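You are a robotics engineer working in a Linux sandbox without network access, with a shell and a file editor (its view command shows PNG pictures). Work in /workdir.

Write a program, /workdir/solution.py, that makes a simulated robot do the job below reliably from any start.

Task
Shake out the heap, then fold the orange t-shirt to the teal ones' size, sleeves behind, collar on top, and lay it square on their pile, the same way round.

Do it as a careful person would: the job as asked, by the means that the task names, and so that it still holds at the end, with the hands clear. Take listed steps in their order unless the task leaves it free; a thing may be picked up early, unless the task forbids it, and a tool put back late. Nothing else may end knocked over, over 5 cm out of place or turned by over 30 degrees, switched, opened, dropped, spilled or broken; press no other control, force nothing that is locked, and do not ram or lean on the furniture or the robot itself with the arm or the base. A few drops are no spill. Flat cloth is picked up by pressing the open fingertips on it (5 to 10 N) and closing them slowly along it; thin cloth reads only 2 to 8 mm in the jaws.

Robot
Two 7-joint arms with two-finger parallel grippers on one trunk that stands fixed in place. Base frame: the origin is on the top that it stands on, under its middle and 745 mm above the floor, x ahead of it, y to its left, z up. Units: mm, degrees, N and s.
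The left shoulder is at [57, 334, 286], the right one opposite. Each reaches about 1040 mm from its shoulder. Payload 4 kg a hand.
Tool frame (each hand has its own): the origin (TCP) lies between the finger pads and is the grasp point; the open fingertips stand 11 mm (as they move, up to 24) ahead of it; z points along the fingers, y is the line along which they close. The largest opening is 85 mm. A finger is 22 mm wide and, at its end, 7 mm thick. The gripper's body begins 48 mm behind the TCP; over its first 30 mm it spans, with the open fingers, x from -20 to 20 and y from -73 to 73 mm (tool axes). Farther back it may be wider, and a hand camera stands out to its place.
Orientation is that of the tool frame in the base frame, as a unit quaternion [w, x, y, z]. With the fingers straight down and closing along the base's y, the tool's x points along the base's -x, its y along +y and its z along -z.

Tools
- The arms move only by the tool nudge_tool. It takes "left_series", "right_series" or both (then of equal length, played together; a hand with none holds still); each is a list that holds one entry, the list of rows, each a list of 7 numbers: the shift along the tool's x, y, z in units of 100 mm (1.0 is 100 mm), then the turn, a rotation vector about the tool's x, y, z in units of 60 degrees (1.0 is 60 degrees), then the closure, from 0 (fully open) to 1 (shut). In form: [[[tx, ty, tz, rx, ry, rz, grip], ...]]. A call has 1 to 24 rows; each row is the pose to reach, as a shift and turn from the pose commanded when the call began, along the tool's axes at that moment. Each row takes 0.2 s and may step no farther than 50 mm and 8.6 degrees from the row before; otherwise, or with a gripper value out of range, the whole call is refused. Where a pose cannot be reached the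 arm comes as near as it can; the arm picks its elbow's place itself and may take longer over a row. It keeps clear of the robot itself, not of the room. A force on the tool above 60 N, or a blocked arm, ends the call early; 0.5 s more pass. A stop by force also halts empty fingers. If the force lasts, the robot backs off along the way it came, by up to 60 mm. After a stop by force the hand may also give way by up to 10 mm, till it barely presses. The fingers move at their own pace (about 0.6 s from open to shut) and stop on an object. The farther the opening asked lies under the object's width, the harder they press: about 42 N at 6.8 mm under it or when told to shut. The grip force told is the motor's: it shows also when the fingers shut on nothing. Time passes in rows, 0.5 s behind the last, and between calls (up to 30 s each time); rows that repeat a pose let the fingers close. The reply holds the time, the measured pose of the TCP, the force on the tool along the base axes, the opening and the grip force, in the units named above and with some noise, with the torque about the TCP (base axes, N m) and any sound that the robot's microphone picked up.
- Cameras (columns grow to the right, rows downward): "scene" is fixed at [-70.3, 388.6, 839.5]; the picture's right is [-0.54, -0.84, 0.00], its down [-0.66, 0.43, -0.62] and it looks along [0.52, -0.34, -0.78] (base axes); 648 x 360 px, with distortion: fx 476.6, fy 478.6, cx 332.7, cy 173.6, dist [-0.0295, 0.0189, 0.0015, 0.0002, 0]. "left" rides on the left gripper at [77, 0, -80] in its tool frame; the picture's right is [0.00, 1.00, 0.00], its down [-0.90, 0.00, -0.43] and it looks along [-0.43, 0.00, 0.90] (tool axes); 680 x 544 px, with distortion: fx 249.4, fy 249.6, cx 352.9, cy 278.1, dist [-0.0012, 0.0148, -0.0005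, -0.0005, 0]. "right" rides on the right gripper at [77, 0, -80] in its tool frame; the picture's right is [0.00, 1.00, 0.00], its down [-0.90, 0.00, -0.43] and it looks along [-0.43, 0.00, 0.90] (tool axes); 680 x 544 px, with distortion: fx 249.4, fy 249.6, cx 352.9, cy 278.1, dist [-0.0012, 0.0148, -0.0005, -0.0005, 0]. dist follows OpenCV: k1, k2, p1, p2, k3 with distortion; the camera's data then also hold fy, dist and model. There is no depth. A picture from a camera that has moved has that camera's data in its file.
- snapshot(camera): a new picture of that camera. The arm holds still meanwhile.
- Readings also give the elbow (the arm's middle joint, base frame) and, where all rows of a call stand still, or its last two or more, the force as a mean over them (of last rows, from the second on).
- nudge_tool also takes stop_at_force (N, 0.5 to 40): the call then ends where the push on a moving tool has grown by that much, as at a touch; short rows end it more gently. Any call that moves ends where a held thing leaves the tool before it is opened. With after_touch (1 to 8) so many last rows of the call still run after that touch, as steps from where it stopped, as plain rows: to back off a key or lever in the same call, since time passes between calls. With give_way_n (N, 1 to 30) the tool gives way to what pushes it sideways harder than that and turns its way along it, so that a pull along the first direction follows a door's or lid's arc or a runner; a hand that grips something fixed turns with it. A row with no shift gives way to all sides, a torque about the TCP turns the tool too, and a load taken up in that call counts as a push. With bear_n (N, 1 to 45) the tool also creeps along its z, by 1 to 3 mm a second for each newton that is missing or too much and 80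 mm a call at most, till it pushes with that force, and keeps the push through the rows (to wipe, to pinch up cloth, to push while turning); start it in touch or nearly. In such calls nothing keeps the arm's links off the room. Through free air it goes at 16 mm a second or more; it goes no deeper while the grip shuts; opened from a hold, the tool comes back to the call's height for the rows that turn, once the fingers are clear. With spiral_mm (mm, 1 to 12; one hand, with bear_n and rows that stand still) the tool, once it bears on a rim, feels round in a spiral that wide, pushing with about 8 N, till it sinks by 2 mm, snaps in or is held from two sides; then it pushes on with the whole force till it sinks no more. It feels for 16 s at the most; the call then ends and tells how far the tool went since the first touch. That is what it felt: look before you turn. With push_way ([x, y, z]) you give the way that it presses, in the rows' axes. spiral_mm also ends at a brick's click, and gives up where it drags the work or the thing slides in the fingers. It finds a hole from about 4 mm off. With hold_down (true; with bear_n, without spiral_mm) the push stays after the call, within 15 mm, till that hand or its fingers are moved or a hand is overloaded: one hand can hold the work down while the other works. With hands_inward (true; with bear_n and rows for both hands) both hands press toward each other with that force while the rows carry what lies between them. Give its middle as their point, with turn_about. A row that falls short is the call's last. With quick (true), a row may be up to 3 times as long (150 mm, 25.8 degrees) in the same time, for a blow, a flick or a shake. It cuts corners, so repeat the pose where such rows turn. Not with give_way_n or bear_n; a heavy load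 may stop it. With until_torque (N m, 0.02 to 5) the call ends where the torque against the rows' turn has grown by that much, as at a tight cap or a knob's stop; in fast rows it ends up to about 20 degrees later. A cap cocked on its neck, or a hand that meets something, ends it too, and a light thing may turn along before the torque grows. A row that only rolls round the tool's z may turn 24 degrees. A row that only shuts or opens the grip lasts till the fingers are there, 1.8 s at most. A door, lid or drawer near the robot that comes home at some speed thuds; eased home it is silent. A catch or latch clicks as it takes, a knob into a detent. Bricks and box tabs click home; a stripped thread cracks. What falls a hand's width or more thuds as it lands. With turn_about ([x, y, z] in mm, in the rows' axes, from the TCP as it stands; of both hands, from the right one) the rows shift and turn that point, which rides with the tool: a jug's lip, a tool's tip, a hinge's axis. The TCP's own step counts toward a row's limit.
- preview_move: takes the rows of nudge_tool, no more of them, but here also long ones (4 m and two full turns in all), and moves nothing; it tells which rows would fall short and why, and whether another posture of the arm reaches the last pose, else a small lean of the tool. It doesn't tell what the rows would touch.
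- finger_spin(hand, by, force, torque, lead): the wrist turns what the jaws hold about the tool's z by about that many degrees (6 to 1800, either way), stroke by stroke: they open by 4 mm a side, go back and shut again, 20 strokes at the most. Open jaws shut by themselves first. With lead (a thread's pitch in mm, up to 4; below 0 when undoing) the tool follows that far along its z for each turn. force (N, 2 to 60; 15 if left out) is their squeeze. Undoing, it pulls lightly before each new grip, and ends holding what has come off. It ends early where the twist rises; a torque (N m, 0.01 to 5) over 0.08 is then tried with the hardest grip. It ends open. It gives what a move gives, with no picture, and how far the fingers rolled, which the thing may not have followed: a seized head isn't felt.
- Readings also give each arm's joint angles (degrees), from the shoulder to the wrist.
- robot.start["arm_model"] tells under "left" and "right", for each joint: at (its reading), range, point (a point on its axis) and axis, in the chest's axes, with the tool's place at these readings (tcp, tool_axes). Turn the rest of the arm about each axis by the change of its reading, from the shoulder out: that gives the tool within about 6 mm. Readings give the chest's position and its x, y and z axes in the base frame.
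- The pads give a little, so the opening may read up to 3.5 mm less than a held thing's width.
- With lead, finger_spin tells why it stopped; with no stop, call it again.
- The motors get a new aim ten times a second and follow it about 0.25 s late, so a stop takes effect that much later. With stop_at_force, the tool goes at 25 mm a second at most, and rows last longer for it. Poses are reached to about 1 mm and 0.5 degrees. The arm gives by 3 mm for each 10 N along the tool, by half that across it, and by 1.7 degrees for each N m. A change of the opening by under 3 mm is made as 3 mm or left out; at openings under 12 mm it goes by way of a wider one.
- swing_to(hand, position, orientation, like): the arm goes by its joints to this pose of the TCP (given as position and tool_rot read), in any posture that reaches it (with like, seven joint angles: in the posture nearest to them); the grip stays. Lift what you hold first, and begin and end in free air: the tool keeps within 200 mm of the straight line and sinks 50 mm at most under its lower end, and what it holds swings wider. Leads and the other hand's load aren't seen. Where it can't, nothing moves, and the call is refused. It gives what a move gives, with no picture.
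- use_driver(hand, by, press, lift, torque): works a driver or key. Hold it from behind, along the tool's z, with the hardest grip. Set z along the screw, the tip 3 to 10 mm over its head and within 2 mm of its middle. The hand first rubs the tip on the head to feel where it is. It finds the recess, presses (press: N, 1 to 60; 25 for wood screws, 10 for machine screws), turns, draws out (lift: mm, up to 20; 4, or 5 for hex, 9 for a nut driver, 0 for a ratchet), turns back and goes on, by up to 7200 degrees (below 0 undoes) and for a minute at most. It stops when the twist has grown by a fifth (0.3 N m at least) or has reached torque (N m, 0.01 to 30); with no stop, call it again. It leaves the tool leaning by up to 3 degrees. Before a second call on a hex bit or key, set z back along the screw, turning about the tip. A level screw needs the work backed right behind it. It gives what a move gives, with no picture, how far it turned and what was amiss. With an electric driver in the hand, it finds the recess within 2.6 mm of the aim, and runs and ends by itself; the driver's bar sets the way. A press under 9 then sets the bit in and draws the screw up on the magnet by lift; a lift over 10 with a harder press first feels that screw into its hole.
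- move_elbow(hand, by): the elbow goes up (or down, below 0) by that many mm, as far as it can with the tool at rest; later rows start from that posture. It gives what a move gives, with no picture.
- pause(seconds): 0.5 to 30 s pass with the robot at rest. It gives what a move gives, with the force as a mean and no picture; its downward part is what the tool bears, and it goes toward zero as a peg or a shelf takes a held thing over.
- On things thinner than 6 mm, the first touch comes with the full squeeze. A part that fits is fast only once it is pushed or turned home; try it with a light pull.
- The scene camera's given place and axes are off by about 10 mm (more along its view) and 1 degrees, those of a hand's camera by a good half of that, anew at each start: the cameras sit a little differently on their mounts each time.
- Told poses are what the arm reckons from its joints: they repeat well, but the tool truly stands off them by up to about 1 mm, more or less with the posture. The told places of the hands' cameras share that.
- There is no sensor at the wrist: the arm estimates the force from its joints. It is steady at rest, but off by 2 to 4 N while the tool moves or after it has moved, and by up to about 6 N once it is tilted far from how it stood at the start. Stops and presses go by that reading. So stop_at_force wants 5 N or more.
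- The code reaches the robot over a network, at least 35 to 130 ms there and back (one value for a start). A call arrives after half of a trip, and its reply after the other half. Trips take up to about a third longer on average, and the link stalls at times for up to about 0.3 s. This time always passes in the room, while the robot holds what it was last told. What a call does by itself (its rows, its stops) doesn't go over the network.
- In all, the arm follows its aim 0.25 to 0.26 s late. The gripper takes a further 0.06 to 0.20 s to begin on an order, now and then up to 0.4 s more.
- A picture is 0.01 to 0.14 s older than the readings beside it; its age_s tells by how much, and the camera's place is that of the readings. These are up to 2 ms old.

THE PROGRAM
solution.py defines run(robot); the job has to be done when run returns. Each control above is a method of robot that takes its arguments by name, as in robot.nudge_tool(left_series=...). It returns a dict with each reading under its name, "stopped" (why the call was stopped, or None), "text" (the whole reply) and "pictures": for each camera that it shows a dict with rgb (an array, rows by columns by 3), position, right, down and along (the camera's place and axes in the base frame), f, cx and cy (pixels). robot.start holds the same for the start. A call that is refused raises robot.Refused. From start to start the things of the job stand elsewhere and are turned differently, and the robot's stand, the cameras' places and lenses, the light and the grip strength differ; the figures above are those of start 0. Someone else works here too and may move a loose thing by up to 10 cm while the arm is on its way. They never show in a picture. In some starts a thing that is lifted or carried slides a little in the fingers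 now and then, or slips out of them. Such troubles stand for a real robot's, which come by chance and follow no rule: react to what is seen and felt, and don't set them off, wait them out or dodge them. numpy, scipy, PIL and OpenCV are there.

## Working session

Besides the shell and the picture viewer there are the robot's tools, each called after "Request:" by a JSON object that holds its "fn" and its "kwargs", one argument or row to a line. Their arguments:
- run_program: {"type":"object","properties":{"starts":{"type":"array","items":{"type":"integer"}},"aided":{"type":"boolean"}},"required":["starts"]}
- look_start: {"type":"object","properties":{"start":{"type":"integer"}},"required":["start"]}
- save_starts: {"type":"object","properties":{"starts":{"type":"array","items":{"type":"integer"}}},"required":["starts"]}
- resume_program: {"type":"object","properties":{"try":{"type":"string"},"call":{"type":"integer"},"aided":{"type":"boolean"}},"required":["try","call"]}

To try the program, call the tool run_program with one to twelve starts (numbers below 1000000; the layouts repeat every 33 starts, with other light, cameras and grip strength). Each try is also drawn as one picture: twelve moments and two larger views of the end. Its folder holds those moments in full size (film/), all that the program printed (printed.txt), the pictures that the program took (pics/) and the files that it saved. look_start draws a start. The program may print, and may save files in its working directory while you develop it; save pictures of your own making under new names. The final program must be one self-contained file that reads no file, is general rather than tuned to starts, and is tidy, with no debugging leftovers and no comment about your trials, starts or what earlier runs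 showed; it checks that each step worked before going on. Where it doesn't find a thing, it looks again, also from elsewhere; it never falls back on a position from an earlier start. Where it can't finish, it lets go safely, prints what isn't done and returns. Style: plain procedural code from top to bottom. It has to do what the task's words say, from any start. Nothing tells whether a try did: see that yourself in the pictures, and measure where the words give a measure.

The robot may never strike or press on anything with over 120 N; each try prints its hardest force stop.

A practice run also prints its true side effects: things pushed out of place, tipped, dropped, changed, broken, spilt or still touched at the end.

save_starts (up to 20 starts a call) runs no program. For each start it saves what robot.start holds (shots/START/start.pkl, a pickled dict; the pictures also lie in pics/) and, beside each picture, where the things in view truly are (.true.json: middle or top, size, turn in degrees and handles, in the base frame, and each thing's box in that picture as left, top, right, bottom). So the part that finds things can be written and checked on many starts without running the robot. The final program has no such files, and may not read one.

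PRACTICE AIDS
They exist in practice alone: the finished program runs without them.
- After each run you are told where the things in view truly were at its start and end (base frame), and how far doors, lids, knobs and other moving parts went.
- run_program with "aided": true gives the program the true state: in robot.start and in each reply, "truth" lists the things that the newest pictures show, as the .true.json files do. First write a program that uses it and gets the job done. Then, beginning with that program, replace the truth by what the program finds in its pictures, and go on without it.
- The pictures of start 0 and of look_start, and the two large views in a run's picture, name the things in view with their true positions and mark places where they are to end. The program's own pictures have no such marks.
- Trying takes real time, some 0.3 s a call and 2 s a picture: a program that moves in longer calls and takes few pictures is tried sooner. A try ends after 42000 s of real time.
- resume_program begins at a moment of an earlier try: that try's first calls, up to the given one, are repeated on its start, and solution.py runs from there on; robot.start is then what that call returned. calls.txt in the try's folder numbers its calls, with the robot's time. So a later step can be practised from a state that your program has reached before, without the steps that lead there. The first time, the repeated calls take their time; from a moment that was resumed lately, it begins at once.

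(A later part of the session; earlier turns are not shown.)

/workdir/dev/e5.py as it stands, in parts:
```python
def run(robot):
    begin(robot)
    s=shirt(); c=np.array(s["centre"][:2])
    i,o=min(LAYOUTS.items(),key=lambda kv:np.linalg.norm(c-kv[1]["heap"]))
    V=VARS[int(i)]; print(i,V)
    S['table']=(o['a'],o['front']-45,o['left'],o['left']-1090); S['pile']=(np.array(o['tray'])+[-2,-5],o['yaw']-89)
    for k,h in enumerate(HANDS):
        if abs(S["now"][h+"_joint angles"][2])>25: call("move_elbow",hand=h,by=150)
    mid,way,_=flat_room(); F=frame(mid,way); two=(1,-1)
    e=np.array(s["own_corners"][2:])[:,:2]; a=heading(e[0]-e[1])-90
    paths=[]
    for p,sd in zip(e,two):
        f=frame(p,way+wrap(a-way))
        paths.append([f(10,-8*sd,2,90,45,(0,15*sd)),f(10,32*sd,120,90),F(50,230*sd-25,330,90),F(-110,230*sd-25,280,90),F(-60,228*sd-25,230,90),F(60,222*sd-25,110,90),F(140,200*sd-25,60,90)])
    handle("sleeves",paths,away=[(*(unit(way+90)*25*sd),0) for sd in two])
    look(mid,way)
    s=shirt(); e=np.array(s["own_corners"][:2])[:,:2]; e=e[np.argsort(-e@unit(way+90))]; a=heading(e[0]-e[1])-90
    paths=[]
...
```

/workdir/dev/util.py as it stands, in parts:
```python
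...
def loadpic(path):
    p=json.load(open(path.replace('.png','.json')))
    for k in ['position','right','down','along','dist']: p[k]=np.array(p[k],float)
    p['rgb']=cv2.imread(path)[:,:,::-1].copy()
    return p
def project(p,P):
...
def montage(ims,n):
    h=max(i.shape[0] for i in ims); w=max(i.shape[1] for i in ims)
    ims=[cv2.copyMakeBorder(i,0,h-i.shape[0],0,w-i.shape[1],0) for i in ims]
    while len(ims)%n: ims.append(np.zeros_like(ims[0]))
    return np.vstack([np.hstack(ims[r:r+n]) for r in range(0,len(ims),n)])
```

View /workdir/pics/v.png

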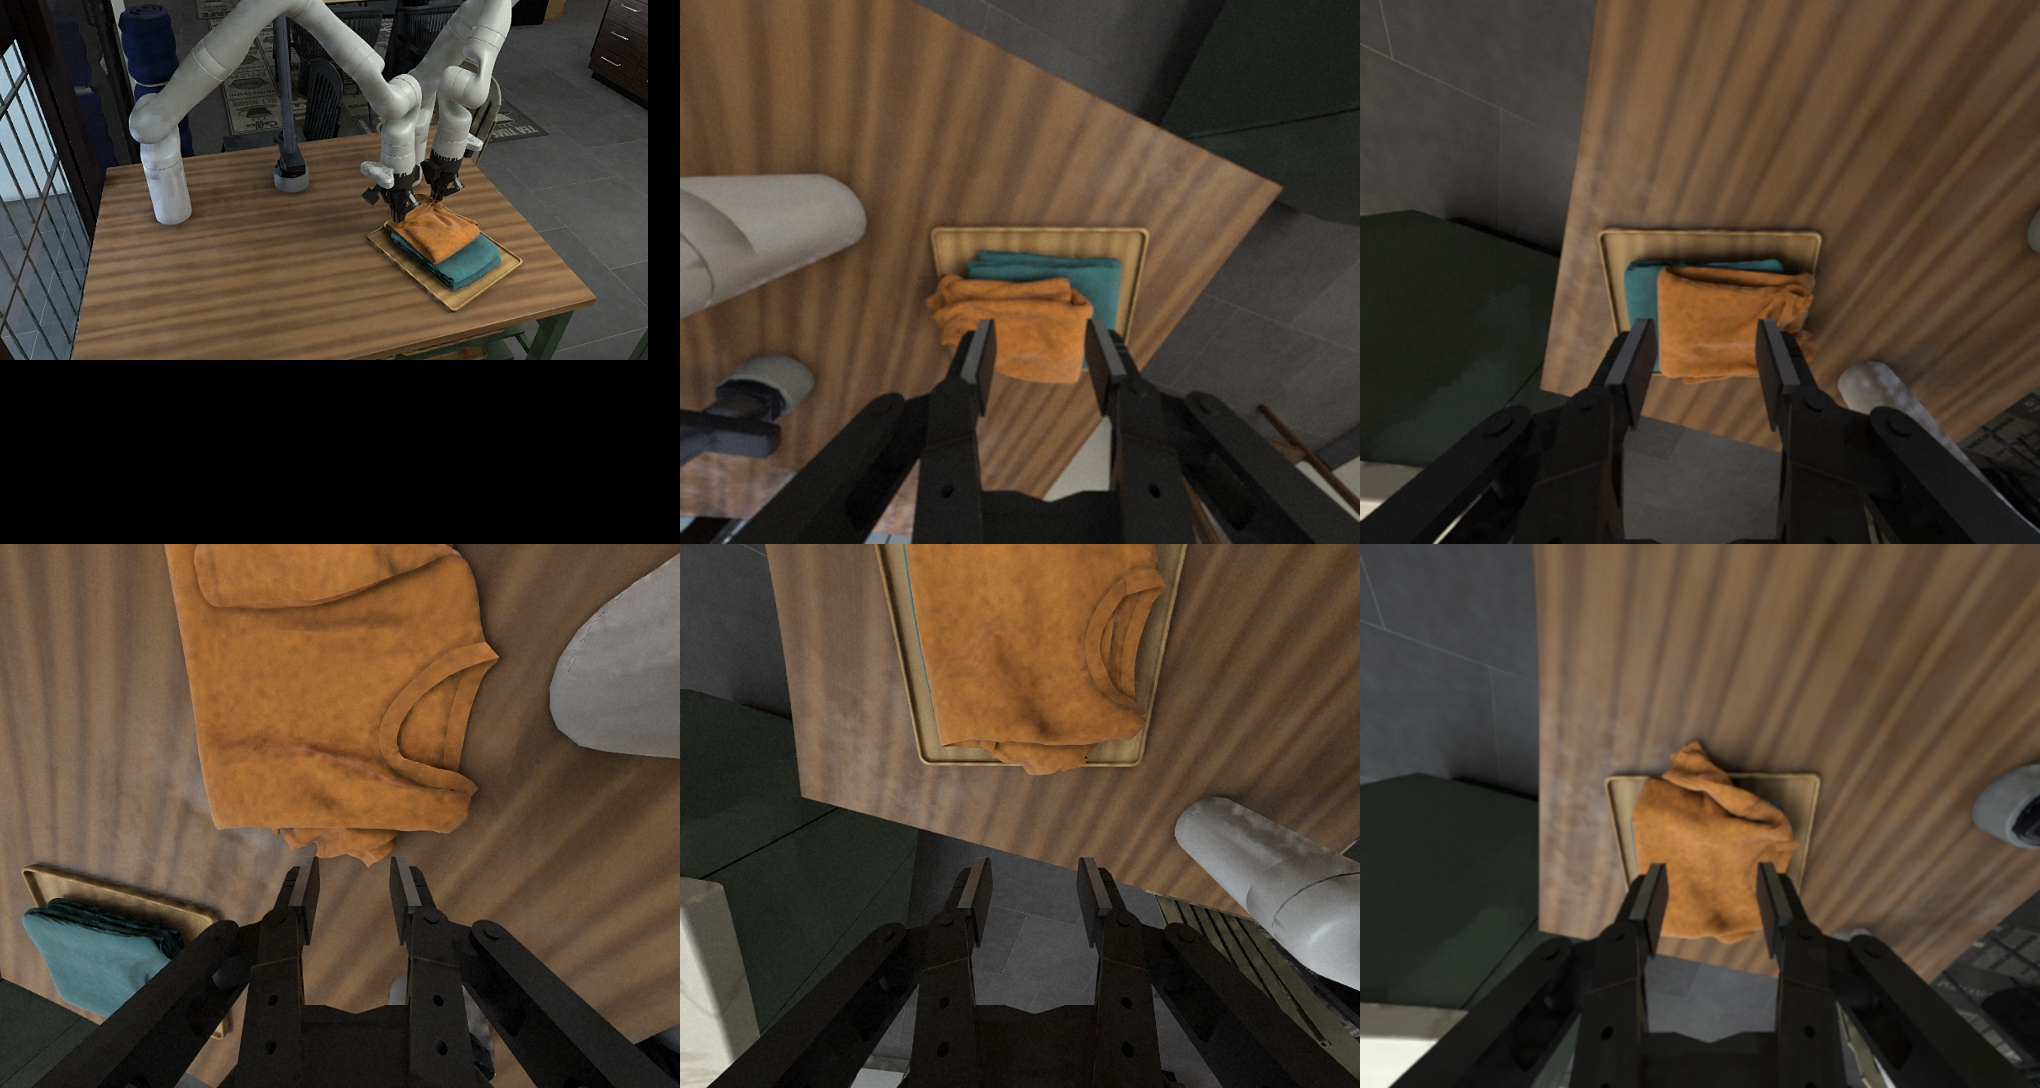

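```bash
cd /workdir
python3 - <<'E'
import sys,glob; sys.path.insert(0,'dev')
from util import *
def rot(p,c,a,z,L=250,W=170,s=1.0):
    A,B=np.meshgrid(np.arange(L,-L,-s),np.arange(W,-W,-s),indexing='ij'); a=np.radians(a)
    P=np.stack([c[0]+A*np.cos(a)-B*np.sin(a),c[1]+A*np.sin(a)+B*np.cos(a),0*A+z],-1)
    uv=project(p,P).astype(np.float32); im=cv2.remap(p['rgb'],uv[...,0],uv[...,1],cv2.INTER_CUBIC)
    for y in range(0,2*L,50):
        for x in range(W%50,2*W,50): cv2.circle(im,(x,y),1,(0,255,255),-1)
    return im
ims=[]
for f,c,a in [('19/pics/051_left',(300,30),-8),('19/pics/052_right',(300,30),-8),('14/pics/052_left',(400,-30),0),('14/pics/053_right',(400,-30),0),('8/pics/052_right',(425,-240),12),('21/pics/054_left',(470,-120),0),('21/pics/055_right',(470,-120),0),('28/pics/038_left',(340,-170),18),('30/pics/048_left',(310,-10),-3),('1/pics/051_left',(330,-130),30)]:
    im=rot(loadpic(f'runs/009_start{f}.png'),c,a,12); cv2.putText(im,f,(3,14),0,0.5,(255,255,255),1); ims.append(im)
cv2.imwrite('pics/v.png',montage(ims,5)[:,:,::-1])
E
```

```text
(no output)
```

View /workdir/pics/v.png

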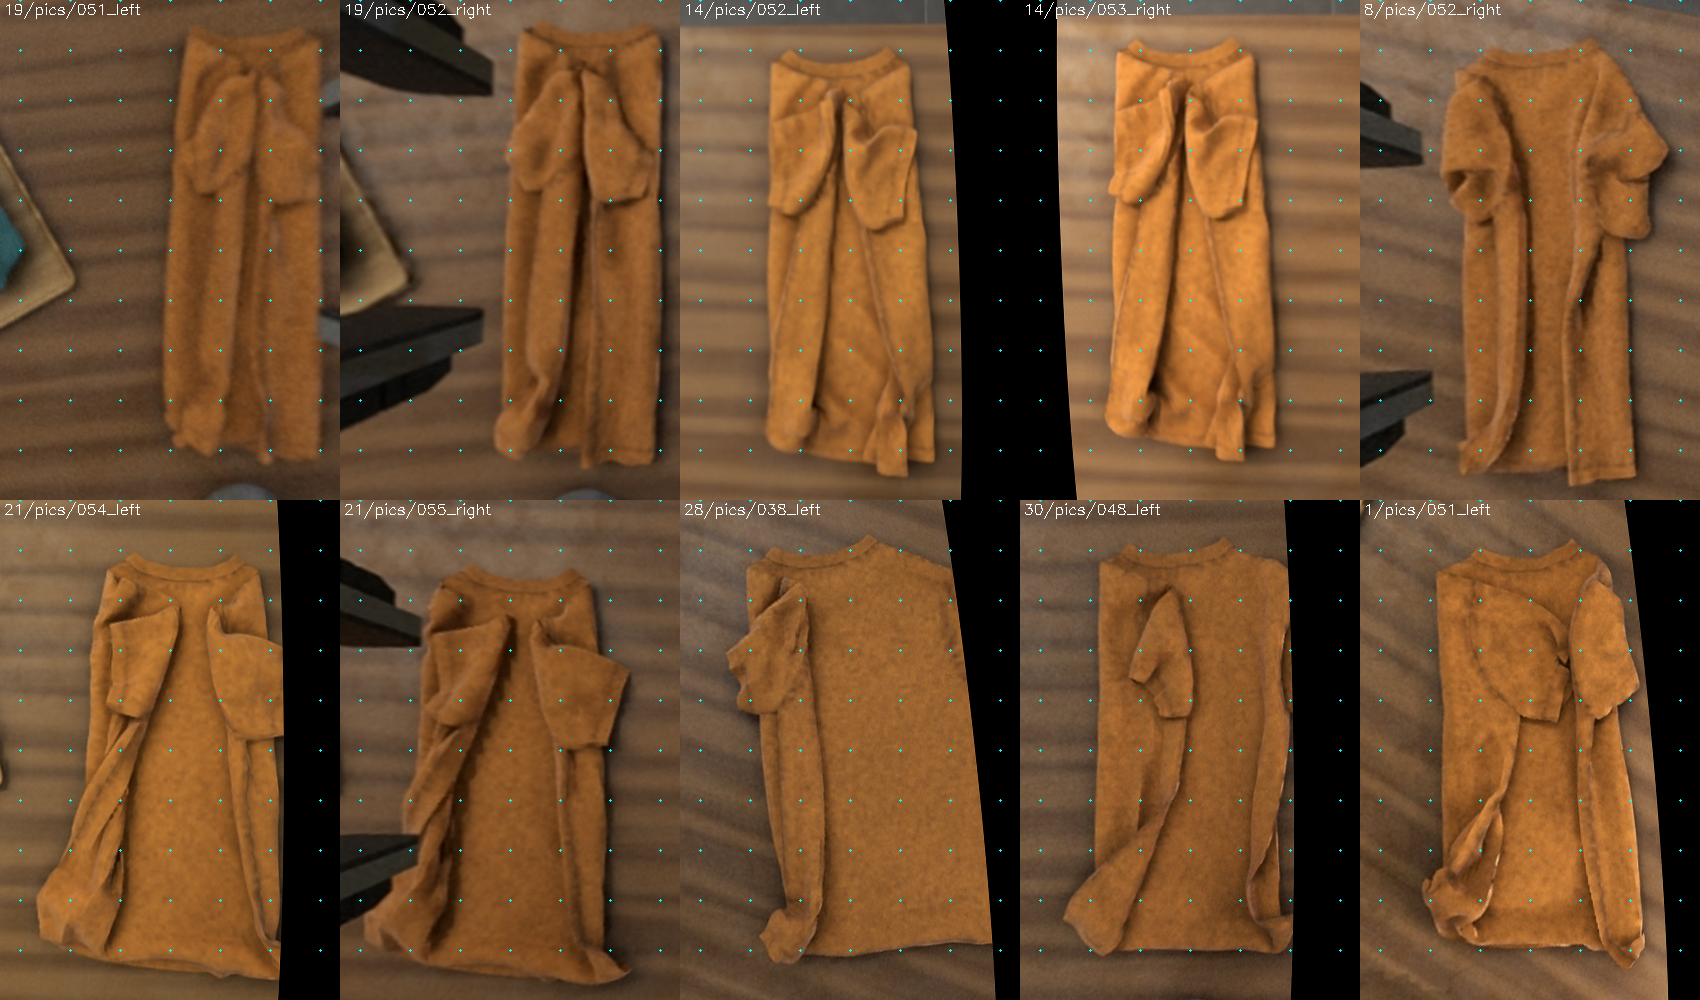

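```bash
cd /workdir
python3 - <<'E'
import sys,glob; sys.path.insert(0,'dev')
from util import *
def rot(p,c,a,z,L=170,W=170,s=0.7):
    A,B=np.meshgrid(np.arange(L,-L,-s),np.arange(W,-W,-s),indexing='ij'); a=np.radians(a)
    P=np.stack([c[0]+A*np.cos(a)-B*np.sin(a),c[1]+A*np.sin(a)+B*np.cos(a),0*A+z],-1)
    uv=project(p,P).astype(np.float32); return cv2.remap(p['rgb'],uv[...,0],uv[...,1],cv2.INTER_CUBIC)
C=[]
for s in range(35):
    for h in ('left','right','scene'):
        p=loadpic(f'shots/{s}/pics/000_{h}.png'); T=[t for t in json.load(open(f'shots/{s}/pics/000_{h}.true.json'))['things'] if 'orange' in t['name']]
        if not T: continue
        t=T[0]; c=np.array(t['centre']); uv=project(p,c)
        if h!='scene' and 80<uv[1]<270: C.append((np.hypot(*(c-p['position'])[:2])/p['position'][2],s,h,p,t))
ims=[]
for _,s,h,p,t in sorted(C,key=lambda c:c[0])[:8]:
    e=np.array(t['own_corners'])[2:,:2]; a=np.degrees(np.arctan2(*(e[0]-e[1])[::-1]))-90; c=e.mean(0)
    im=rot(p,c,a,3); u=np.array([np.cos(np.radians(a)),np.sin(np.radians(a))]); v=np.array([-u[1],u[0]])
    for q in list(e)+[p['position'][:2]]: cv2.circle(im,(int((170-(q-c)@v)/.7),int((170-(q-c)@u)/.7)),3,(0,255,255),-1)
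    cv2.putText(im,f'{s} {h}',(3,14),0,0.5,(255,255,255),1); ims.append(im)
cv2.imwrite('pics/v.png',montage(ims,4)[:,:,::-1])
E
```

```text
(no output)
```

View /workdir/pics/v.png

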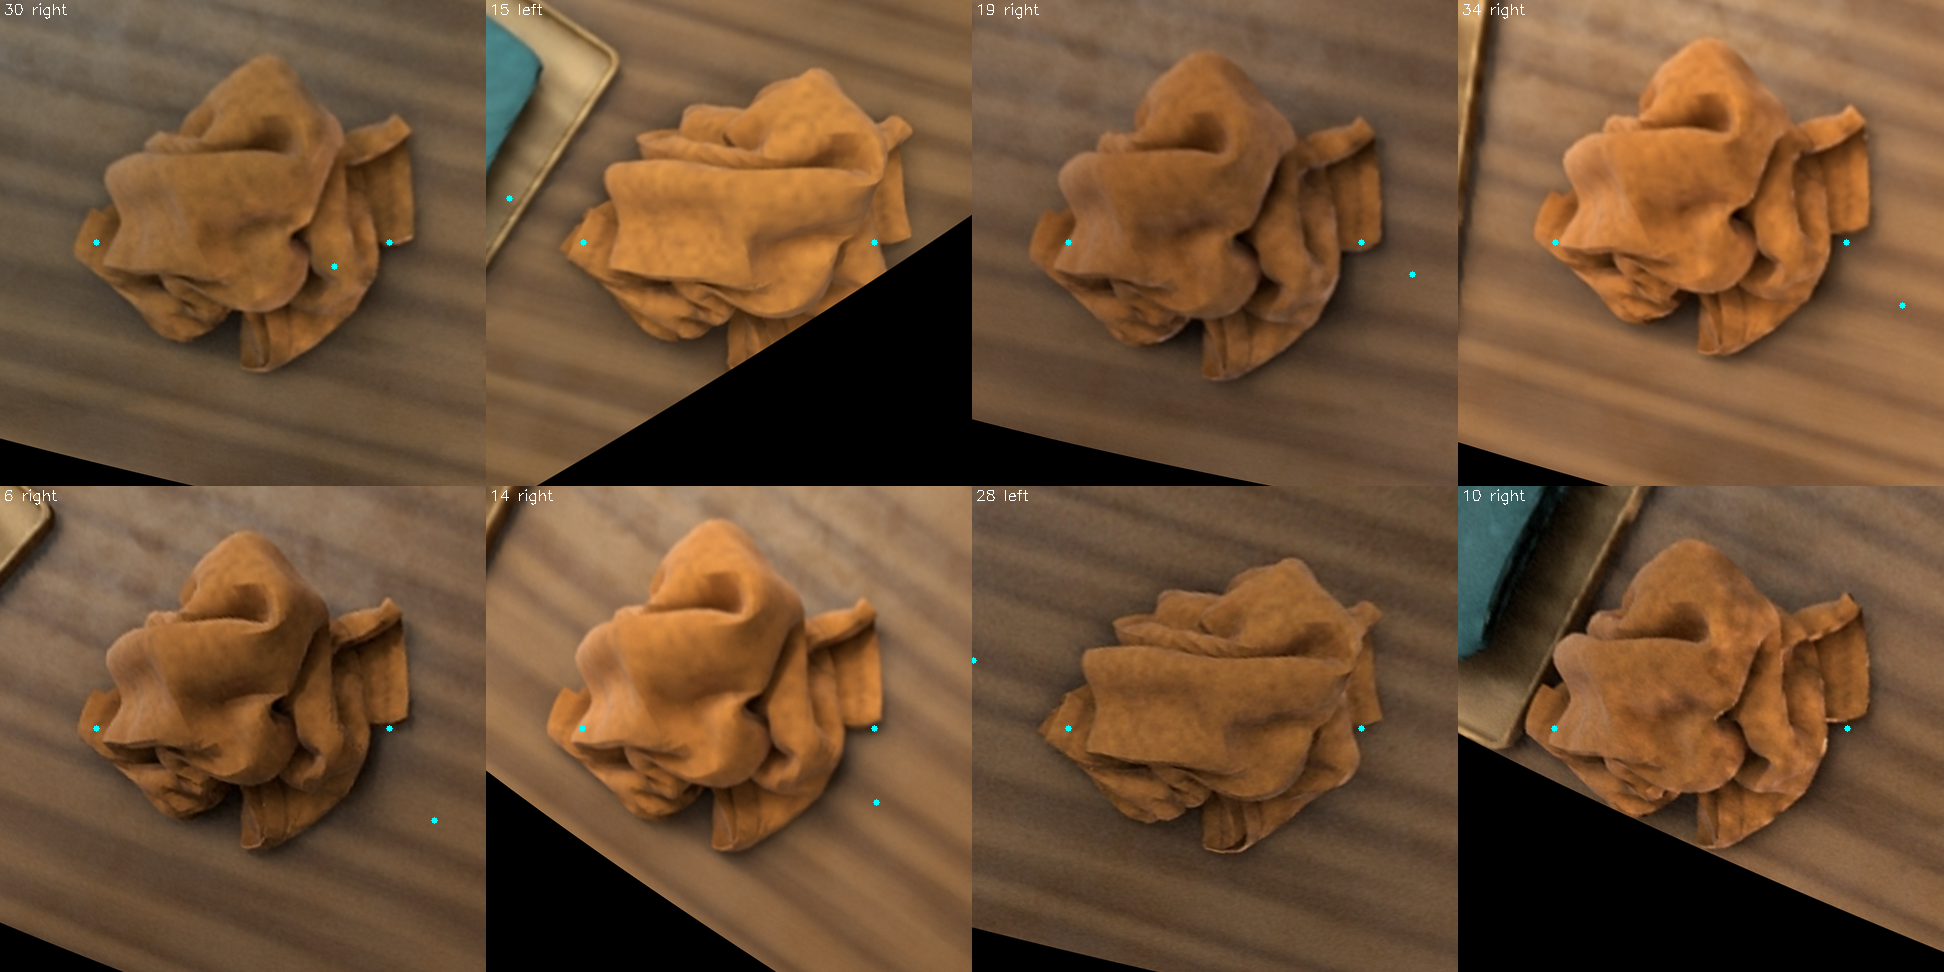

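```bash
cd /workdir
mkdir -p src; cat > src/a_motion.py <<'E'
"""Shake out a heaped t-shirt, fold it and lay it on a pile of folded ones, with two arms.

A hand's pose is seven numbers: x, y, z of the shut fingertips, yaw, the wrist's lean toward x and toward y,
and the opening. At yaw 0 the fingers close along y. A "way" is a heading in the table's plane; "along" and
"across" (to the left) are measured from it. Units are mm and degrees.
"""
import cv2
import numpy as np
from scipy import ndimage
from scipy.optimize import least_squares
from scipy.spatial.transform import Rotation as Rot

HANDS = ("left", "right")
SIDES = (1, -1)
SHOULDERS = np.array([[60.0, 330.0, 286.0], [60.0, -330.0, 286.0]])
UPPER_ARM, FOREARM, HAND, TIP = 421.0, 314.0, 309.5, 24.4

# The robot, its last readings, the hands' aims, and what has been found of the room.
S = {}


class Setback(Exception):
    """A step did not go as it should."""


# ---------------------------------------------------------------- geometry

def unit(way):
    return np.array([np.cos(np.radians(way)), np.sin(np.radians(way))])


def axes(way):
    return np.array([unit(way), unit(way + 90)])


def heading(v):
    return np.degrees(np.arctan2(v[..., 1], v[..., 0]))


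def wrap(angle):
    return (angle + 180) % 360 - 180


def length(v):
    return np.linalg.norm(v, axis=-1)


def box_distance(points, centre, way, half):
    """Signed distance in the plane from points to a rectangle."""
    beyond = np.abs((points[..., :2] - centre) @ axes(way).T) - half
    return length(np.maximum(beyond, 0)) + np.minimum(beyond.max(-1), 0)


def frame(origin, way):
    """A function that makes poses from measures along and across a way."""
    def pose(along, across, z, yaw=0, opening=0, lean=(0, 0)):
        return np.array([*(origin + (along, across) @ axes(way)), z, way + yaw, *(lean @ axes(way)), opening], float)
    return pose


def orient(q):
    lean = Rot.from_rotvec([-q[5], q[4], 0], degrees=True)
    return lean * Rot.from_euler("z", q[3], degrees=True) * Rot.from_quat([0, 1, 0, 0])


def behind(q, by):
    """The point so far behind the fingertips."""
    return q[:3] - orient(q).apply([0, 0, by])


def alter(q, by=(0, 0, 0), back=0.0, opening=None):
    return np.array([*(behind(q, back) + by), *q[3:6], q[6] if opening is None else opening])


# ---------------------------------------------------------------- moving

def call(name, **arguments):
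    reply = getattr(S["robot"], name)(**arguments)
    if "left_position" in reply:
        S["now"] = reply
    return reply


def reading(k, name):
    return np.array(S["now"][f"{HANDS[k]}_{name}"], float)


def measured(k):
    """The pose of hand k, with the yaw counted on as the last joint has turned."""
    turn = Rot.from_quat(np.roll(reading(k, "tool_rot"), -1))
    up = -turn.apply([0, 0, 1])
    lean = unit(heading(up)) * np.degrees(np.arccos(np.clip(up[2], -1, 1)))
    yaw = heading((Rot.from_rotvec([lean[1], -lean[0], 0], degrees=True) * turn).apply([-1, 0, 0]))
    tcp = reading(k, "position")
    rough = heading(tcp + up * HAND - SHOULDERS[k]) + 180 - SIDES[k] * reading(k, "joint angles")[6]
    return np.array([*(tcp - up * TIP), rough + wrap(yaw - rough), *lean, reading(k, "finger_gap")])


def series(path):
    """The rows that lead both hands through a list of pairs of poses."""
    rows = {}
    for k, hand in enumerate(HANDS):
        start, into = behind(S["aim"][k], TIP), orient(S["aim"][k]).inv()
        rows[hand + "_series"] = [[
            np.r_[into.apply(behind(q, TIP) - start) / 100, (into * orient(q)).as_rotvec(degrees=True) / 60,
                  np.clip(1 - q[6] / 85, 0, 1)].tolist() for q in np.array(path)[:, k]]]
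    return rows


def track(keys, step=48.0):
    """Move both hands through pairs of poses, by at most step mm a row."""
    quick = step > 49
    path = [S["aim"]]
    for pair in np.array(keys):
        shift = max(length(behind(a, TIP) - behind(b, TIP)) for a, b in zip(pair, path[-1]))
        change = pair - path[-1]
        turn = (np.abs(change[:, 3]) + length(change[:, 4:6])).max()
        rows = int(np.ceil(max(1, shift / step, turn / (20 if quick else 8.3))))
        path += list(np.linspace(path[-1], pair, rows + 1)[1:])
    for first in range(1, len(path), 24):
        part = path[first:first + 24]
        reply = call("nudge_tool", **series(part), quick=quick)
        S["aim"] = part[-1]
        if reply["stopped"] or "out of reach" in reply["text"]:
            S["aim"] = np.array([measured(k) for k in (0, 1)])
            S["aim"][:, 6] *= S["aim"][:, 6] > 18
            raise Setback(reply["stopped"] or "an arm fell short")


def swing(k, q):
    """Take hand k to a pose by its joints, in the posture with the elbow up."""
    way = heading(behind(q, TIP + HAND) - SHOULDERS[k])
    like = [-SIDES[k] * way, 10, 0, 95, 0, 75, SIDES[k] * (180 + way - q[3])]
    call("swing_to", hand=HANDS[k], position=behind(q, TIP).tolist(),
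         orientation=np.roll(orient(q).as_quat(), 1).tolist(), like=[float(a) for a in like])
    S["aim"][k, :6] = q[:6]


def swivel(k):
    """How far the elbow has turned away from the top of its circle."""
    reach = behind(measured(k), TIP + HAND) - SHOULDERS[k]
    a, b = np.cross(reach, reading(k, "elbow") - SHOULDERS[k]), np.cross(reach, [0, 0, 1])
    return np.degrees(np.arctan2(length(np.cross(a, b)), a @ b))


def raise_elbows():
    for k in (0, 1):
        if swivel(k) > 8:
            call("move_elbow", hand=HANDS[k], by=200)

E
cat > dev/hook.py <<'E'

import time as _t, json as _j
_T0=_t.time(); _call=call; _LOG=open("log.txt","w")
def log(*a):
    print(*a,file=_LOG); _LOG.flush()
def call(name,**kw):
    try: r=_call(name,**kw)
    except Exception as e:
        log("REFUSED",name,e); raise
    S["n"]=S.get("n",0)+1
    if r.get("truth"):
        S.setdefault("truth",{})
        for t in r["truth"]:
            n=t["name"].split()[0]
            if n!="folded" or t["centre"][2]>25: S["truth"][n]=t
    ex=[l for l in r["text"].split("\n") if not l.startswith(("time","left_","right_","chest","left joints","right joints"))]
    if name=="preview_move": log(S["n"],name,r["text"][:400].replace("\n"," | ")); return r
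    if name=="snapshot":
        log(S["n"],name,kw["camera"],"TRUTH",_j.dumps(r.get("truth"))); return r
    n=S["now"]
    log(S["n"],name,"t=%.1f real %.0f"%(n["time"],_t.time()-_T0),*[f'| {np.round(measured(k)[:6]).astype(int).tolist()} g {n[h+"_finger_gap"]} F {np.round(n[h+"_wrist_force"]).astype(int).tolist()} sw {swivel(k):.0f} j {np.round(n[h+"_joint angles"]).astype(int).tolist()}' for k,h in enumerate(HANDS)],*(["!!",ex] if ex else []))
    return r
E
cat > dev/s1.py <<'E'
def run(robot):
    S.update(robot=robot,now=robot.start); S["aim"]=np.array([measured(k) for k in (0,1)])
    V=[np.array([[x,s*y,380,180+s*yaw,0,0,85] for s,y in zip(SIDES,ys)],float) for x,ys,yaw in ((330,(170,170),90),(300,(200,200),0),(380,(300,230),-90))]
    todo=[0,1]
    for k in (0,1,0):
        if k in todo:
            try: swing(k,V[0][k]); todo.remove(k)
            except robot.Refused: pass
    for v in V:
        track([v],110); raise_elbows()
        for h in HANDS: call("snapshot",camera=h)
    c=np.array(S["truth"]["orange"]["centre"][:2]); p=np.array(S["truth"]["folded"]["centre"][:2])
    for v in ([[p[0],p[1]+77,330,270,0,0,85],[max(c[0],200),c[1]-77,330,90,0,0,85]],):
        try:
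            v=np.array(v,float); track([(v+S["aim"])/2],110); raise_elbows(); track([v],110); raise_elbows()
        except Setback: pass
        for h in HANDS: call("snapshot",camera=h)
E
cat src/a_motion.py dev/hook.py dev/s1.py > solution.py; python3 -c "import solution"
```

```text
(no output)
```

Request:
{"fn": "run_program", "kwargs": {
  "starts": [0,2,8,10,13,15,18,20,21,22,27,32],
  "aided": true
}}

```text
start 0: the program ran to its end; ended at 49 s after 22 calls; force stops 0; side effects: none; picture: runs/010_start0/film.png
truly, at the start (base frame, mm): orange t-shirt middle [182.0, 73.0, 31.0], its own corners (two of the hem, then the upper outer ends) [[212.0, 56.0, 8.0], [200.0, 80.0, 1.0], [209.0, 173.0, 1.0], [125.0, -13.0, 2.0]], the middle of its top edge [141.0, 95.0, 2.0], 21% lying open; folded teal t-shirt middle [468.0, 211.0, 36.0], turned 71.0 degrees; folded teal t-shirt middle [474.0, 220.0, 15.0], turned 69.0 degrees; linen tray middle [471.0, 215.0, 6.0], turned 70.0 degrees
truly, at the end (base frame, mm): orange t-shirt middle [182.0, 73.0, 31.0], its own corners (two of the hem, then the upper outer ends) [[212.0, 56.0, 8.0], [200.0, 80.0, 1.0], [209.0, 173.0, 1.0], [125.0, -13.0, 2.0]], the middle of its top edge [141.0, 95.0, 2.0], 21% lying open; folded teal t-shirt middle [468.0, 211.0, 36.0], turned 71.0 degrees; folded teal t-shirt middle [474.0, 220.0, 15.0], turned 69.0 degrees; linen tray middle [471.0, 215.0, 6.0], turned 70.0 degrees

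start 2: the program ran to its end; ended at 41 s after 23 calls; force stops 0; side effects: none; picture: runs/010_start2/film.png
truly, at the start (base frame, mm): orange t-shirt middle [200.0, -153.0, 31.0], its own corners (two of the hem, then the upper outer ends) [[232.0, -163.0, 8.0], [215.0, -142.0, 1.0], [205.0, -49.0, 1.0], [161.0, -249.0, 2.0]], the middle of its top edge [154.0, -140.0, 2.0], 21% lying open; folded teal t-shirt middle [412.0, 49.0, 36.0], turned 25.0 degrees; folded teal t-shirt middle [419.0, 49.0, 15.0], turned 22.0 degrees; linen tray middle [417.0, 50.0, 6.0], turned 24.0 degrees
truly, at the end (base frame, mm): orange t-shirt middle [200.0, -153.0, 31.0], its own corners (two of the hem, then the upper outer ends) [[232.0, -163.0, 8.0], [215.0, -142.0, 1.0], [205.0, -49.0, 1.0], [161.0, -249.0, 2.0]], the middle of its top edge [154.0, -140.0, 2.0], 21% lying open; folded teal t-shirt middle [412.0, 49.0, 36.0], turned 25.0 degrees; folded teal t-shirt middle [419.0, 49.0, 15.0], turned 22.0 degrees; linen tray middle [417.0, 50.0, 6.0], turned 24.0 degrees

start 8: the program ran to its end; ended at 49 s after 23 calls; force stops 0; side effects: none; picture: runs/010_start8/film.png
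truly, at the start (base frame, mm): orange t-shirt middle [430.0, -153.0, 31.0], its own corners (two of the hem, then the upper outer ends) [[456.0, -132.0, 8.0], [430.0, -133.0, 1.0], [347.0, -90.0, 1.0], [488.0, -239.0, 2.0]], the middle of its top edge [394.0, -183.0, 2.0], 21% lying open; folded teal t-shirt middle [437.0, 144.0, 36.0], turned 86.0 degrees; balcony door left sash middle [312.0, -741.0, 362.0], slid to 0.0 (shut 0.0, open 600.0); folded teal t-shirt middle [439.0, 156.0, 15.0], turned 84.0 degrees; linen tray middle [439.0, 149.0, 6.0], turned 85.0 degrees
truly, at the end (base frame, mm): orange t-shirt middle [430.0, -153.0, 31.0], its own corners (two of the hem, then the upper outer ends) [[456.0, -132.0, 8.0], [430.0, -133.0, 1.0], [347.0, -90.0, 1.0], [488.0, -239.0, 2.0]], the middle of its top edge [394.0, -183.0, 2.0], 21% lying open; folded teal t-shirt middle [437.0, 144.0, 36.0], turned 86.0 degrees; folded teal t-shirt middle [439.0, 156.0, 15.0], turned 84.0 degrees; linen tray middle [439.0, 149.0, 6.0], turned 85.0 degrees
truly, parts that move: balcony door left sash slides from 0 (shut) to 600 (open) mm: 0 at the start, 0 to 0 on the way, 0 at the end

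start 10: the program ran to its end; ended at 48 s after 20 calls; force stops 0; side effects: none; picture: runs/010_start10/film.png
truly, at the start (base frame, mm): orange t-shirt middle [217.0, 94.0, 31.0], its own corners (two of the hem, then the upper outer ends) [[249.0, 104.0, 8.0], [224.0, 111.0, 1.0], [162.0, 182.0, 1.0], [241.0, -7.0, 2.0]], the middle of its top edge [173.0, 78.0, 2.0], 21% lying open; folded teal t-shirt middle [280.0, 311.0, 36.0], turned 86.0 degrees; folded teal t-shirt middle [282.0, 323.0, 15.0], turned 84.0 degrees; linen tray middle [282.0, 316.0, 6.0], turned 85.0 degrees
truly, at the end (base frame, mm): orange t-shirt middle [217.0, 94.0, 31.0], its own corners (two of the hem, then the upper outer ends) [[249.0, 104.0, 8.0], [224.0, 111.0, 1.0], [162.0, 182.0, 1.0], [241.0, -7.0, 2.0]], the middle of its top edge [173.0, 78.0, 2.0], 21% lying open; folded teal t-shirt middle [280.0, 311.0, 36.0], turned 86.0 degrees; folded teal t-shirt middle [282.0, 323.0, 15.0], turned 84.0 degrees; linen tray middle [282.0, 316.0, 6.0], turned 85.0 degrees
truly, parts that move: balcony door left sash slides from 0 (shut) to 600 (open) mm: 0 at the start, 0 to 0 on the way, 0 at the end

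start 13: the program ran to its end; ended at 44 s after 20 calls; force stops 0; side effects: none; picture: runs/010_start13/film.png
truly, at the start (base frame, mm): orange t-shirt middle [385.0, 89.0, 31.0], its own corners (two of the hem, then the upper outer ends) [[409.0, 113.0, 8.0], [383.0, 108.0, 1.0], [296.0, 144.0, 1.0], [450.0, 9.0, 2.0]], the middle of its top edge [352.0, 56.0, 2.0], 21% lying open; folded teal t-shirt middle [360.0, 405.0, 36.0], turned 70.0 degrees; folded teal t-shirt middle [365.0, 409.0, 15.0], turned 67.0 degrees; linen tray middle [363.0, 409.0, 6.0], turned 69.0 degrees
truly, at the end (base frame, mm): orange t-shirt middle [385.0, 89.0, 31.0], its own corners (two of the hem, then the upper outer ends) [[409.0, 113.0, 8.0], [383.0, 108.0, 1.0], [296.0, 144.0, 1.0], [450.0, 9.0, 2.0]], the middle of its top edge [352.0, 56.0, 2.0], 21% lying open; folded teal t-shirt middle [360.0, 405.0, 36.0], turned 70.0 degrees; folded teal t-shirt middle [365.0, 409.0, 15.0], turned 67.0 degrees; linen tray middle [363.0, 409.0, 6.0], turned 69.0 degrees
truly, parts that move: balcony door left sash slides from 0 (shut) to 600 (open) mm: 0 at the start, 0 to 0 on the way, 0 at the end

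start 15: the program ran to its end; ended at 40 s after 22 calls; force stops 0; side effects: none; picture: runs/010_start15/film.png
truly, at the start (base frame, mm): orange t-shirt middle [202.0, -194.0, 31.0], its own corners (two of the hem, then the upper outer ends) [[230.0, -214.0, 8.0], [221.0, -189.0, 1.0], [240.0, -98.0, 1.0], [135.0, -273.0, 2.0]], the middle of its top edge [163.0, -168.0, 2.0], 21% lying open; folded teal t-shirt middle [385.0, 0.0, 36.0], turned 26.0 degrees; folded teal t-shirt middle [392.0, 1.0, 15.0], turned 24.0 degrees; linen tray middle [390.0, 2.0, 6.0], turned 25.0 degrees
truly, at the end (base frame, mm): orange t-shirt middle [202.0, -194.0, 31.0], its own corners (two of the hem, then the upper outer ends) [[230.0, -214.0, 8.0], [221.0, -189.0, 1.0], [240.0, -98.0, 1.0], [135.0, -273.0, 2.0]], the middle of its top edge [163.0, -168.0, 2.0], 21% lying open; folded teal t-shirt middle [385.0, 0.0, 36.0], turned 26.0 degrees; folded teal t-shirt middle [392.0, 1.0, 15.0], turned 24.0 degrees; linen tray middle [390.0, 2.0, 6.0], turned 25.0 degrees

start 18: the program ran to its end; ended at 35 s after 19 calls; force stops 0; side effects: none; picture: runs/010_start18/film.png
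truly, at the start (base frame, mm): orange t-shirt middle [286.0, 80.0, 31.0], its own corners (two of the hem, then the upper outer ends) [[311.0, 103.0, 8.0], [285.0, 99.0, 1.0], [199.0, 138.0, 1.0], [348.0, -2.0, 2.0]], the middle of its top edge [251.0, 48.0, 2.0], 21% lying open; folded teal t-shirt middle [309.0, 351.0, 36.0], turned 119.0 degrees; folded teal t-shirt middle [307.0, 362.0, 15.0], turned 116.0 degrees; linen tray middle [308.0, 356.0, 6.0], turned 118.0 degrees
truly, at the end (base frame, mm): orange t-shirt middle [286.0, 80.0, 31.0], its own corners (two of the hem, then the upper outer ends) [[311.0, 103.0, 8.0], [285.0, 99.0, 1.0], [199.0, 138.0, 1.0], [348.0, -2.0, 2.0]], the middle of its top edge [251.0, 48.0, 2.0], 21% lying open; folded teal t-shirt middle [309.0, 351.0, 36.0], turned 119.0 degrees; folded teal t-shirt middle [307.0, 362.0, 15.0], turned 116.0 degrees; linen tray middle [308.0, 356.0, 6.0], turned 118.0 degrees
truly, parts that move: balcony door left sash slides from 0 (shut) to 600 (open) mm: 0 at the start, 0 to 0 on the way, 0 at the end

start 20: the program ran to its end; ended at 36 s after 21 calls; force stops 0; side effects: none; picture: runs/010_start20/film.png
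truly, at the start (base frame, mm): orange t-shirt middle [236.0, 29.0, 31.0], its own corners (two of the hem, then the upper outer ends) [[267.0, 44.0, 8.0], [240.0, 48.0, 1.0], [169.0, 109.0, 1.0], [273.0, -67.0, 2.0]], the middle of its top edge [194.0, 8.0, 2.0], 21% lying open; folded teal t-shirt middle [276.0, 345.0, 36.0], turned 90.0 degrees; folded teal t-shirt middle [277.0, 354.0, 15.0], turned 87.0 degrees; linen tray middle [277.0, 350.0, 6.0], turned 89.0 degrees
truly, at the end (base frame, mm): orange t-shirt middle [236.0, 29.0, 31.0], its own corners (two of the hem, then the upper outer ends) [[267.0, 44.0, 8.0], [240.0, 48.0, 1.0], [169.0, 109.0, 1.0], [273.0, -67.0, 2.0]], the middle of its top edge [194.0, 8.0, 2.0], 21% lying open; folded teal t-shirt middle [276.0, 345.0, 36.0], turned 90.0 degrees; folded teal t-shirt middle [277.0, 354.0, 15.0], turned 87.0 degrees; linen tray middle [277.0, 350.0, 6.0], turned 89.0 degrees
truly, parts that move: balcony door left sash slides from 0 (shut) to 600 (open) mm: 0 at the start, 0 to 0 on the way, 0 at the end

start 21: the program ran to its end; ended at 45 s after 21 calls; force stops 0; side effects: none; picture: runs/010_start21/film.png
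truly, at the start (base frame, mm): orange t-shirt middle [456.0, -146.0, 31.0], its own corners (two of the hem, then the upper outer ends) [[489.0, -139.0, 8.0], [465.0, -129.0, 1.0], [410.0, -53.0, 1.0], [470.0, -249.0, 2.0]], the middle of its top edge [411.0, -157.0, 2.0], 21% lying open; folded teal t-shirt middle [546.0, 201.0, 36.0], turned 105.0 degrees; folded teal t-shirt middle [544.0, 203.0, 15.0], turned 103.0 degrees; linen tray middle [546.0, 206.0, 6.0], turned 104.0 degrees; balcony door left sash middle [361.0, -691.0, 362.0], slid to 0.0 (shut 0.0, open 600.0)
truly, at the end (base frame, mm): orange t-shirt middle [456.0, -146.0, 31.0], its own corners (two of the hem, then the upper outer ends) [[489.0, -139.0, 8.0], [465.0, -129.0, 1.0], [410.0, -53.0, 1.0], [470.0, -249.0, 2.0]], the middle of its top edge [411.0, -157.0, 2.0], 21% lying open; folded teal t-shirt middle [546.0, 201.0, 36.0], turned 105.0 degrees; folded teal t-shirt middle [544.0, 203.0, 15.0], turned 103.0 degrees; linen tray middle [546.0, 206.0, 6.0], turned 104.0 degrees
truly, parts that move: balcony door left sash slides from 0 (shut) to 600 (open) mm: 0 at the start, 0 to 0 on the way, 0 at the end

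start 22: the program ran to its end; ended at 36 s after 20 calls; force stops 0; side effects: none; picture: runs/010_start22/film.png
truly, at the start (base frame, mm): orange t-shirt middle [159.0, -158.0, 31.0], its own corners (two of the hem, then the upper outer ends) [[191.0, -168.0, 8.0], [175.0, -147.0, 1.0], [165.0, -54.0, 1.0], [119.0, -254.0, 2.0]], the middle of its top edge [113.0, -145.0, 2.0], 22% lying open; folded teal t-shirt middle [371.0, 1.0, 36.0], turned 40.0 degrees; folded teal t-shirt middle [382.0, 9.0, 15.0], turned 37.0 degrees; linen tray middle [376.0, 3.0, 6.0], turned 39.0 degrees
truly, at the end (base frame, mm): orange t-shirt middle [159.0, -158.0, 31.0], its own corners (two of the hem, then the upper outer ends) [[191.0, -168.0, 8.0], [175.0, -147.0, 1.0], [165.0, -54.0, 1.0], [119.0, -254.0, 2.0]], the middle of its top edge [113.0, -145.0, 2.0], 22% lying open; folded teal t-shirt middle [371.0, 1.0, 36.0], turned 40.0 degrees; folded teal t-shirt middle [382.0, 9.0, 15.0], turned 37.0 degrees; linen tray middle [376.0, 3.0, 6.0], turned 39.0 degrees

start 27: the program ran to its end; ended at 43 s after 17 calls; force stops 0; side effects: none; picture: runs/010_start27/film.png
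truly, at the start (base frame, mm): orange t-shirt middle [297.0, 41.0, 31.0], its own corners (two of the hem, then the upper outer ends) [[326.0, 59.0, 8.0], [299.0, 60.0, 1.0], [222.0, 114.0, 1.0], [344.0, -51.0, 2.0]], the middle of its top edge [257.0, 16.0, 2.0], 21% lying open; folded teal t-shirt middle [305.0, 338.0, 36.0], turned 69.0 degrees; folded teal t-shirt middle [310.0, 342.0, 15.0], turned 67.0 degrees; linen tray middle [307.0, 342.0, 6.0], turned 68.0 degrees
truly, at the end (base frame, mm): orange t-shirt middle [297.0, 41.0, 31.0], its own corners (two of the hem, then the upper outer ends) [[326.0, 59.0, 8.0], [299.0, 60.0, 1.0], [222.0, 114.0, 1.0], [344.0, -51.0, 2.0]], the middle of its top edge [257.0, 16.0, 2.0], 21% lying open; folded teal t-shirt middle [305.0, 338.0, 36.0], turned 69.0 degrees; folded teal t-shirt middle [310.0, 342.0, 15.0], turned 67.0 degrees; linen tray middle [307.0, 342.0, 6.0], turned 68.0 degrees
truly, parts that move: balcony door left sash slides from 0 (shut) to 600 (open) mm: 0 at the start, 0 to 0 on the way, 0 at the end

start 32: the program ran to its end; ended at 52 s after 22 calls; force stops 0; side effects: none; picture: runs/010_start32/film.png
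truly, at the start (base frame, mm): orange t-shirt middle [186.0, 88.0, 31.0], its own corners (two of the hem, then the upper outer ends) [[209.0, 62.0, 8.0], [205.0, 89.0, 1.0], [245.0, 173.0, 1.0], [103.0, 26.0, 2.0]], the middle of its top edge [154.0, 122.0, 2.0], 22% lying open; folded teal t-shirt middle [448.0, 272.0, 36.0], turned 40.0 degrees; folded teal t-shirt middle [459.0, 280.0, 15.0], turned 37.0 degrees; linen tray middle [453.0, 275.0, 6.0], turned 38.0 degrees
truly, at the end (base frame, mm): orange t-shirt middle [186.0, 88.0, 31.0], its own corners (two of the hem, then the upper outer ends) [[209.0, 62.0, 8.0], [205.0, 89.0, 1.0], [245.0, 173.0, 1.0], [103.0, 26.0, 2.0]], the middle of its top edge [154.0, 122.0, 2.0], 22% lying open; folded teal t-shirt middle [448.0, 272.0, 36.0], turned 40.0 degrees; folded teal t-shirt middle [459.0, 280.0, 15.0], turned 37.0 degrees; linen tray middle [453.0, 275.0, 6.0], turned 38.0 degrees
```

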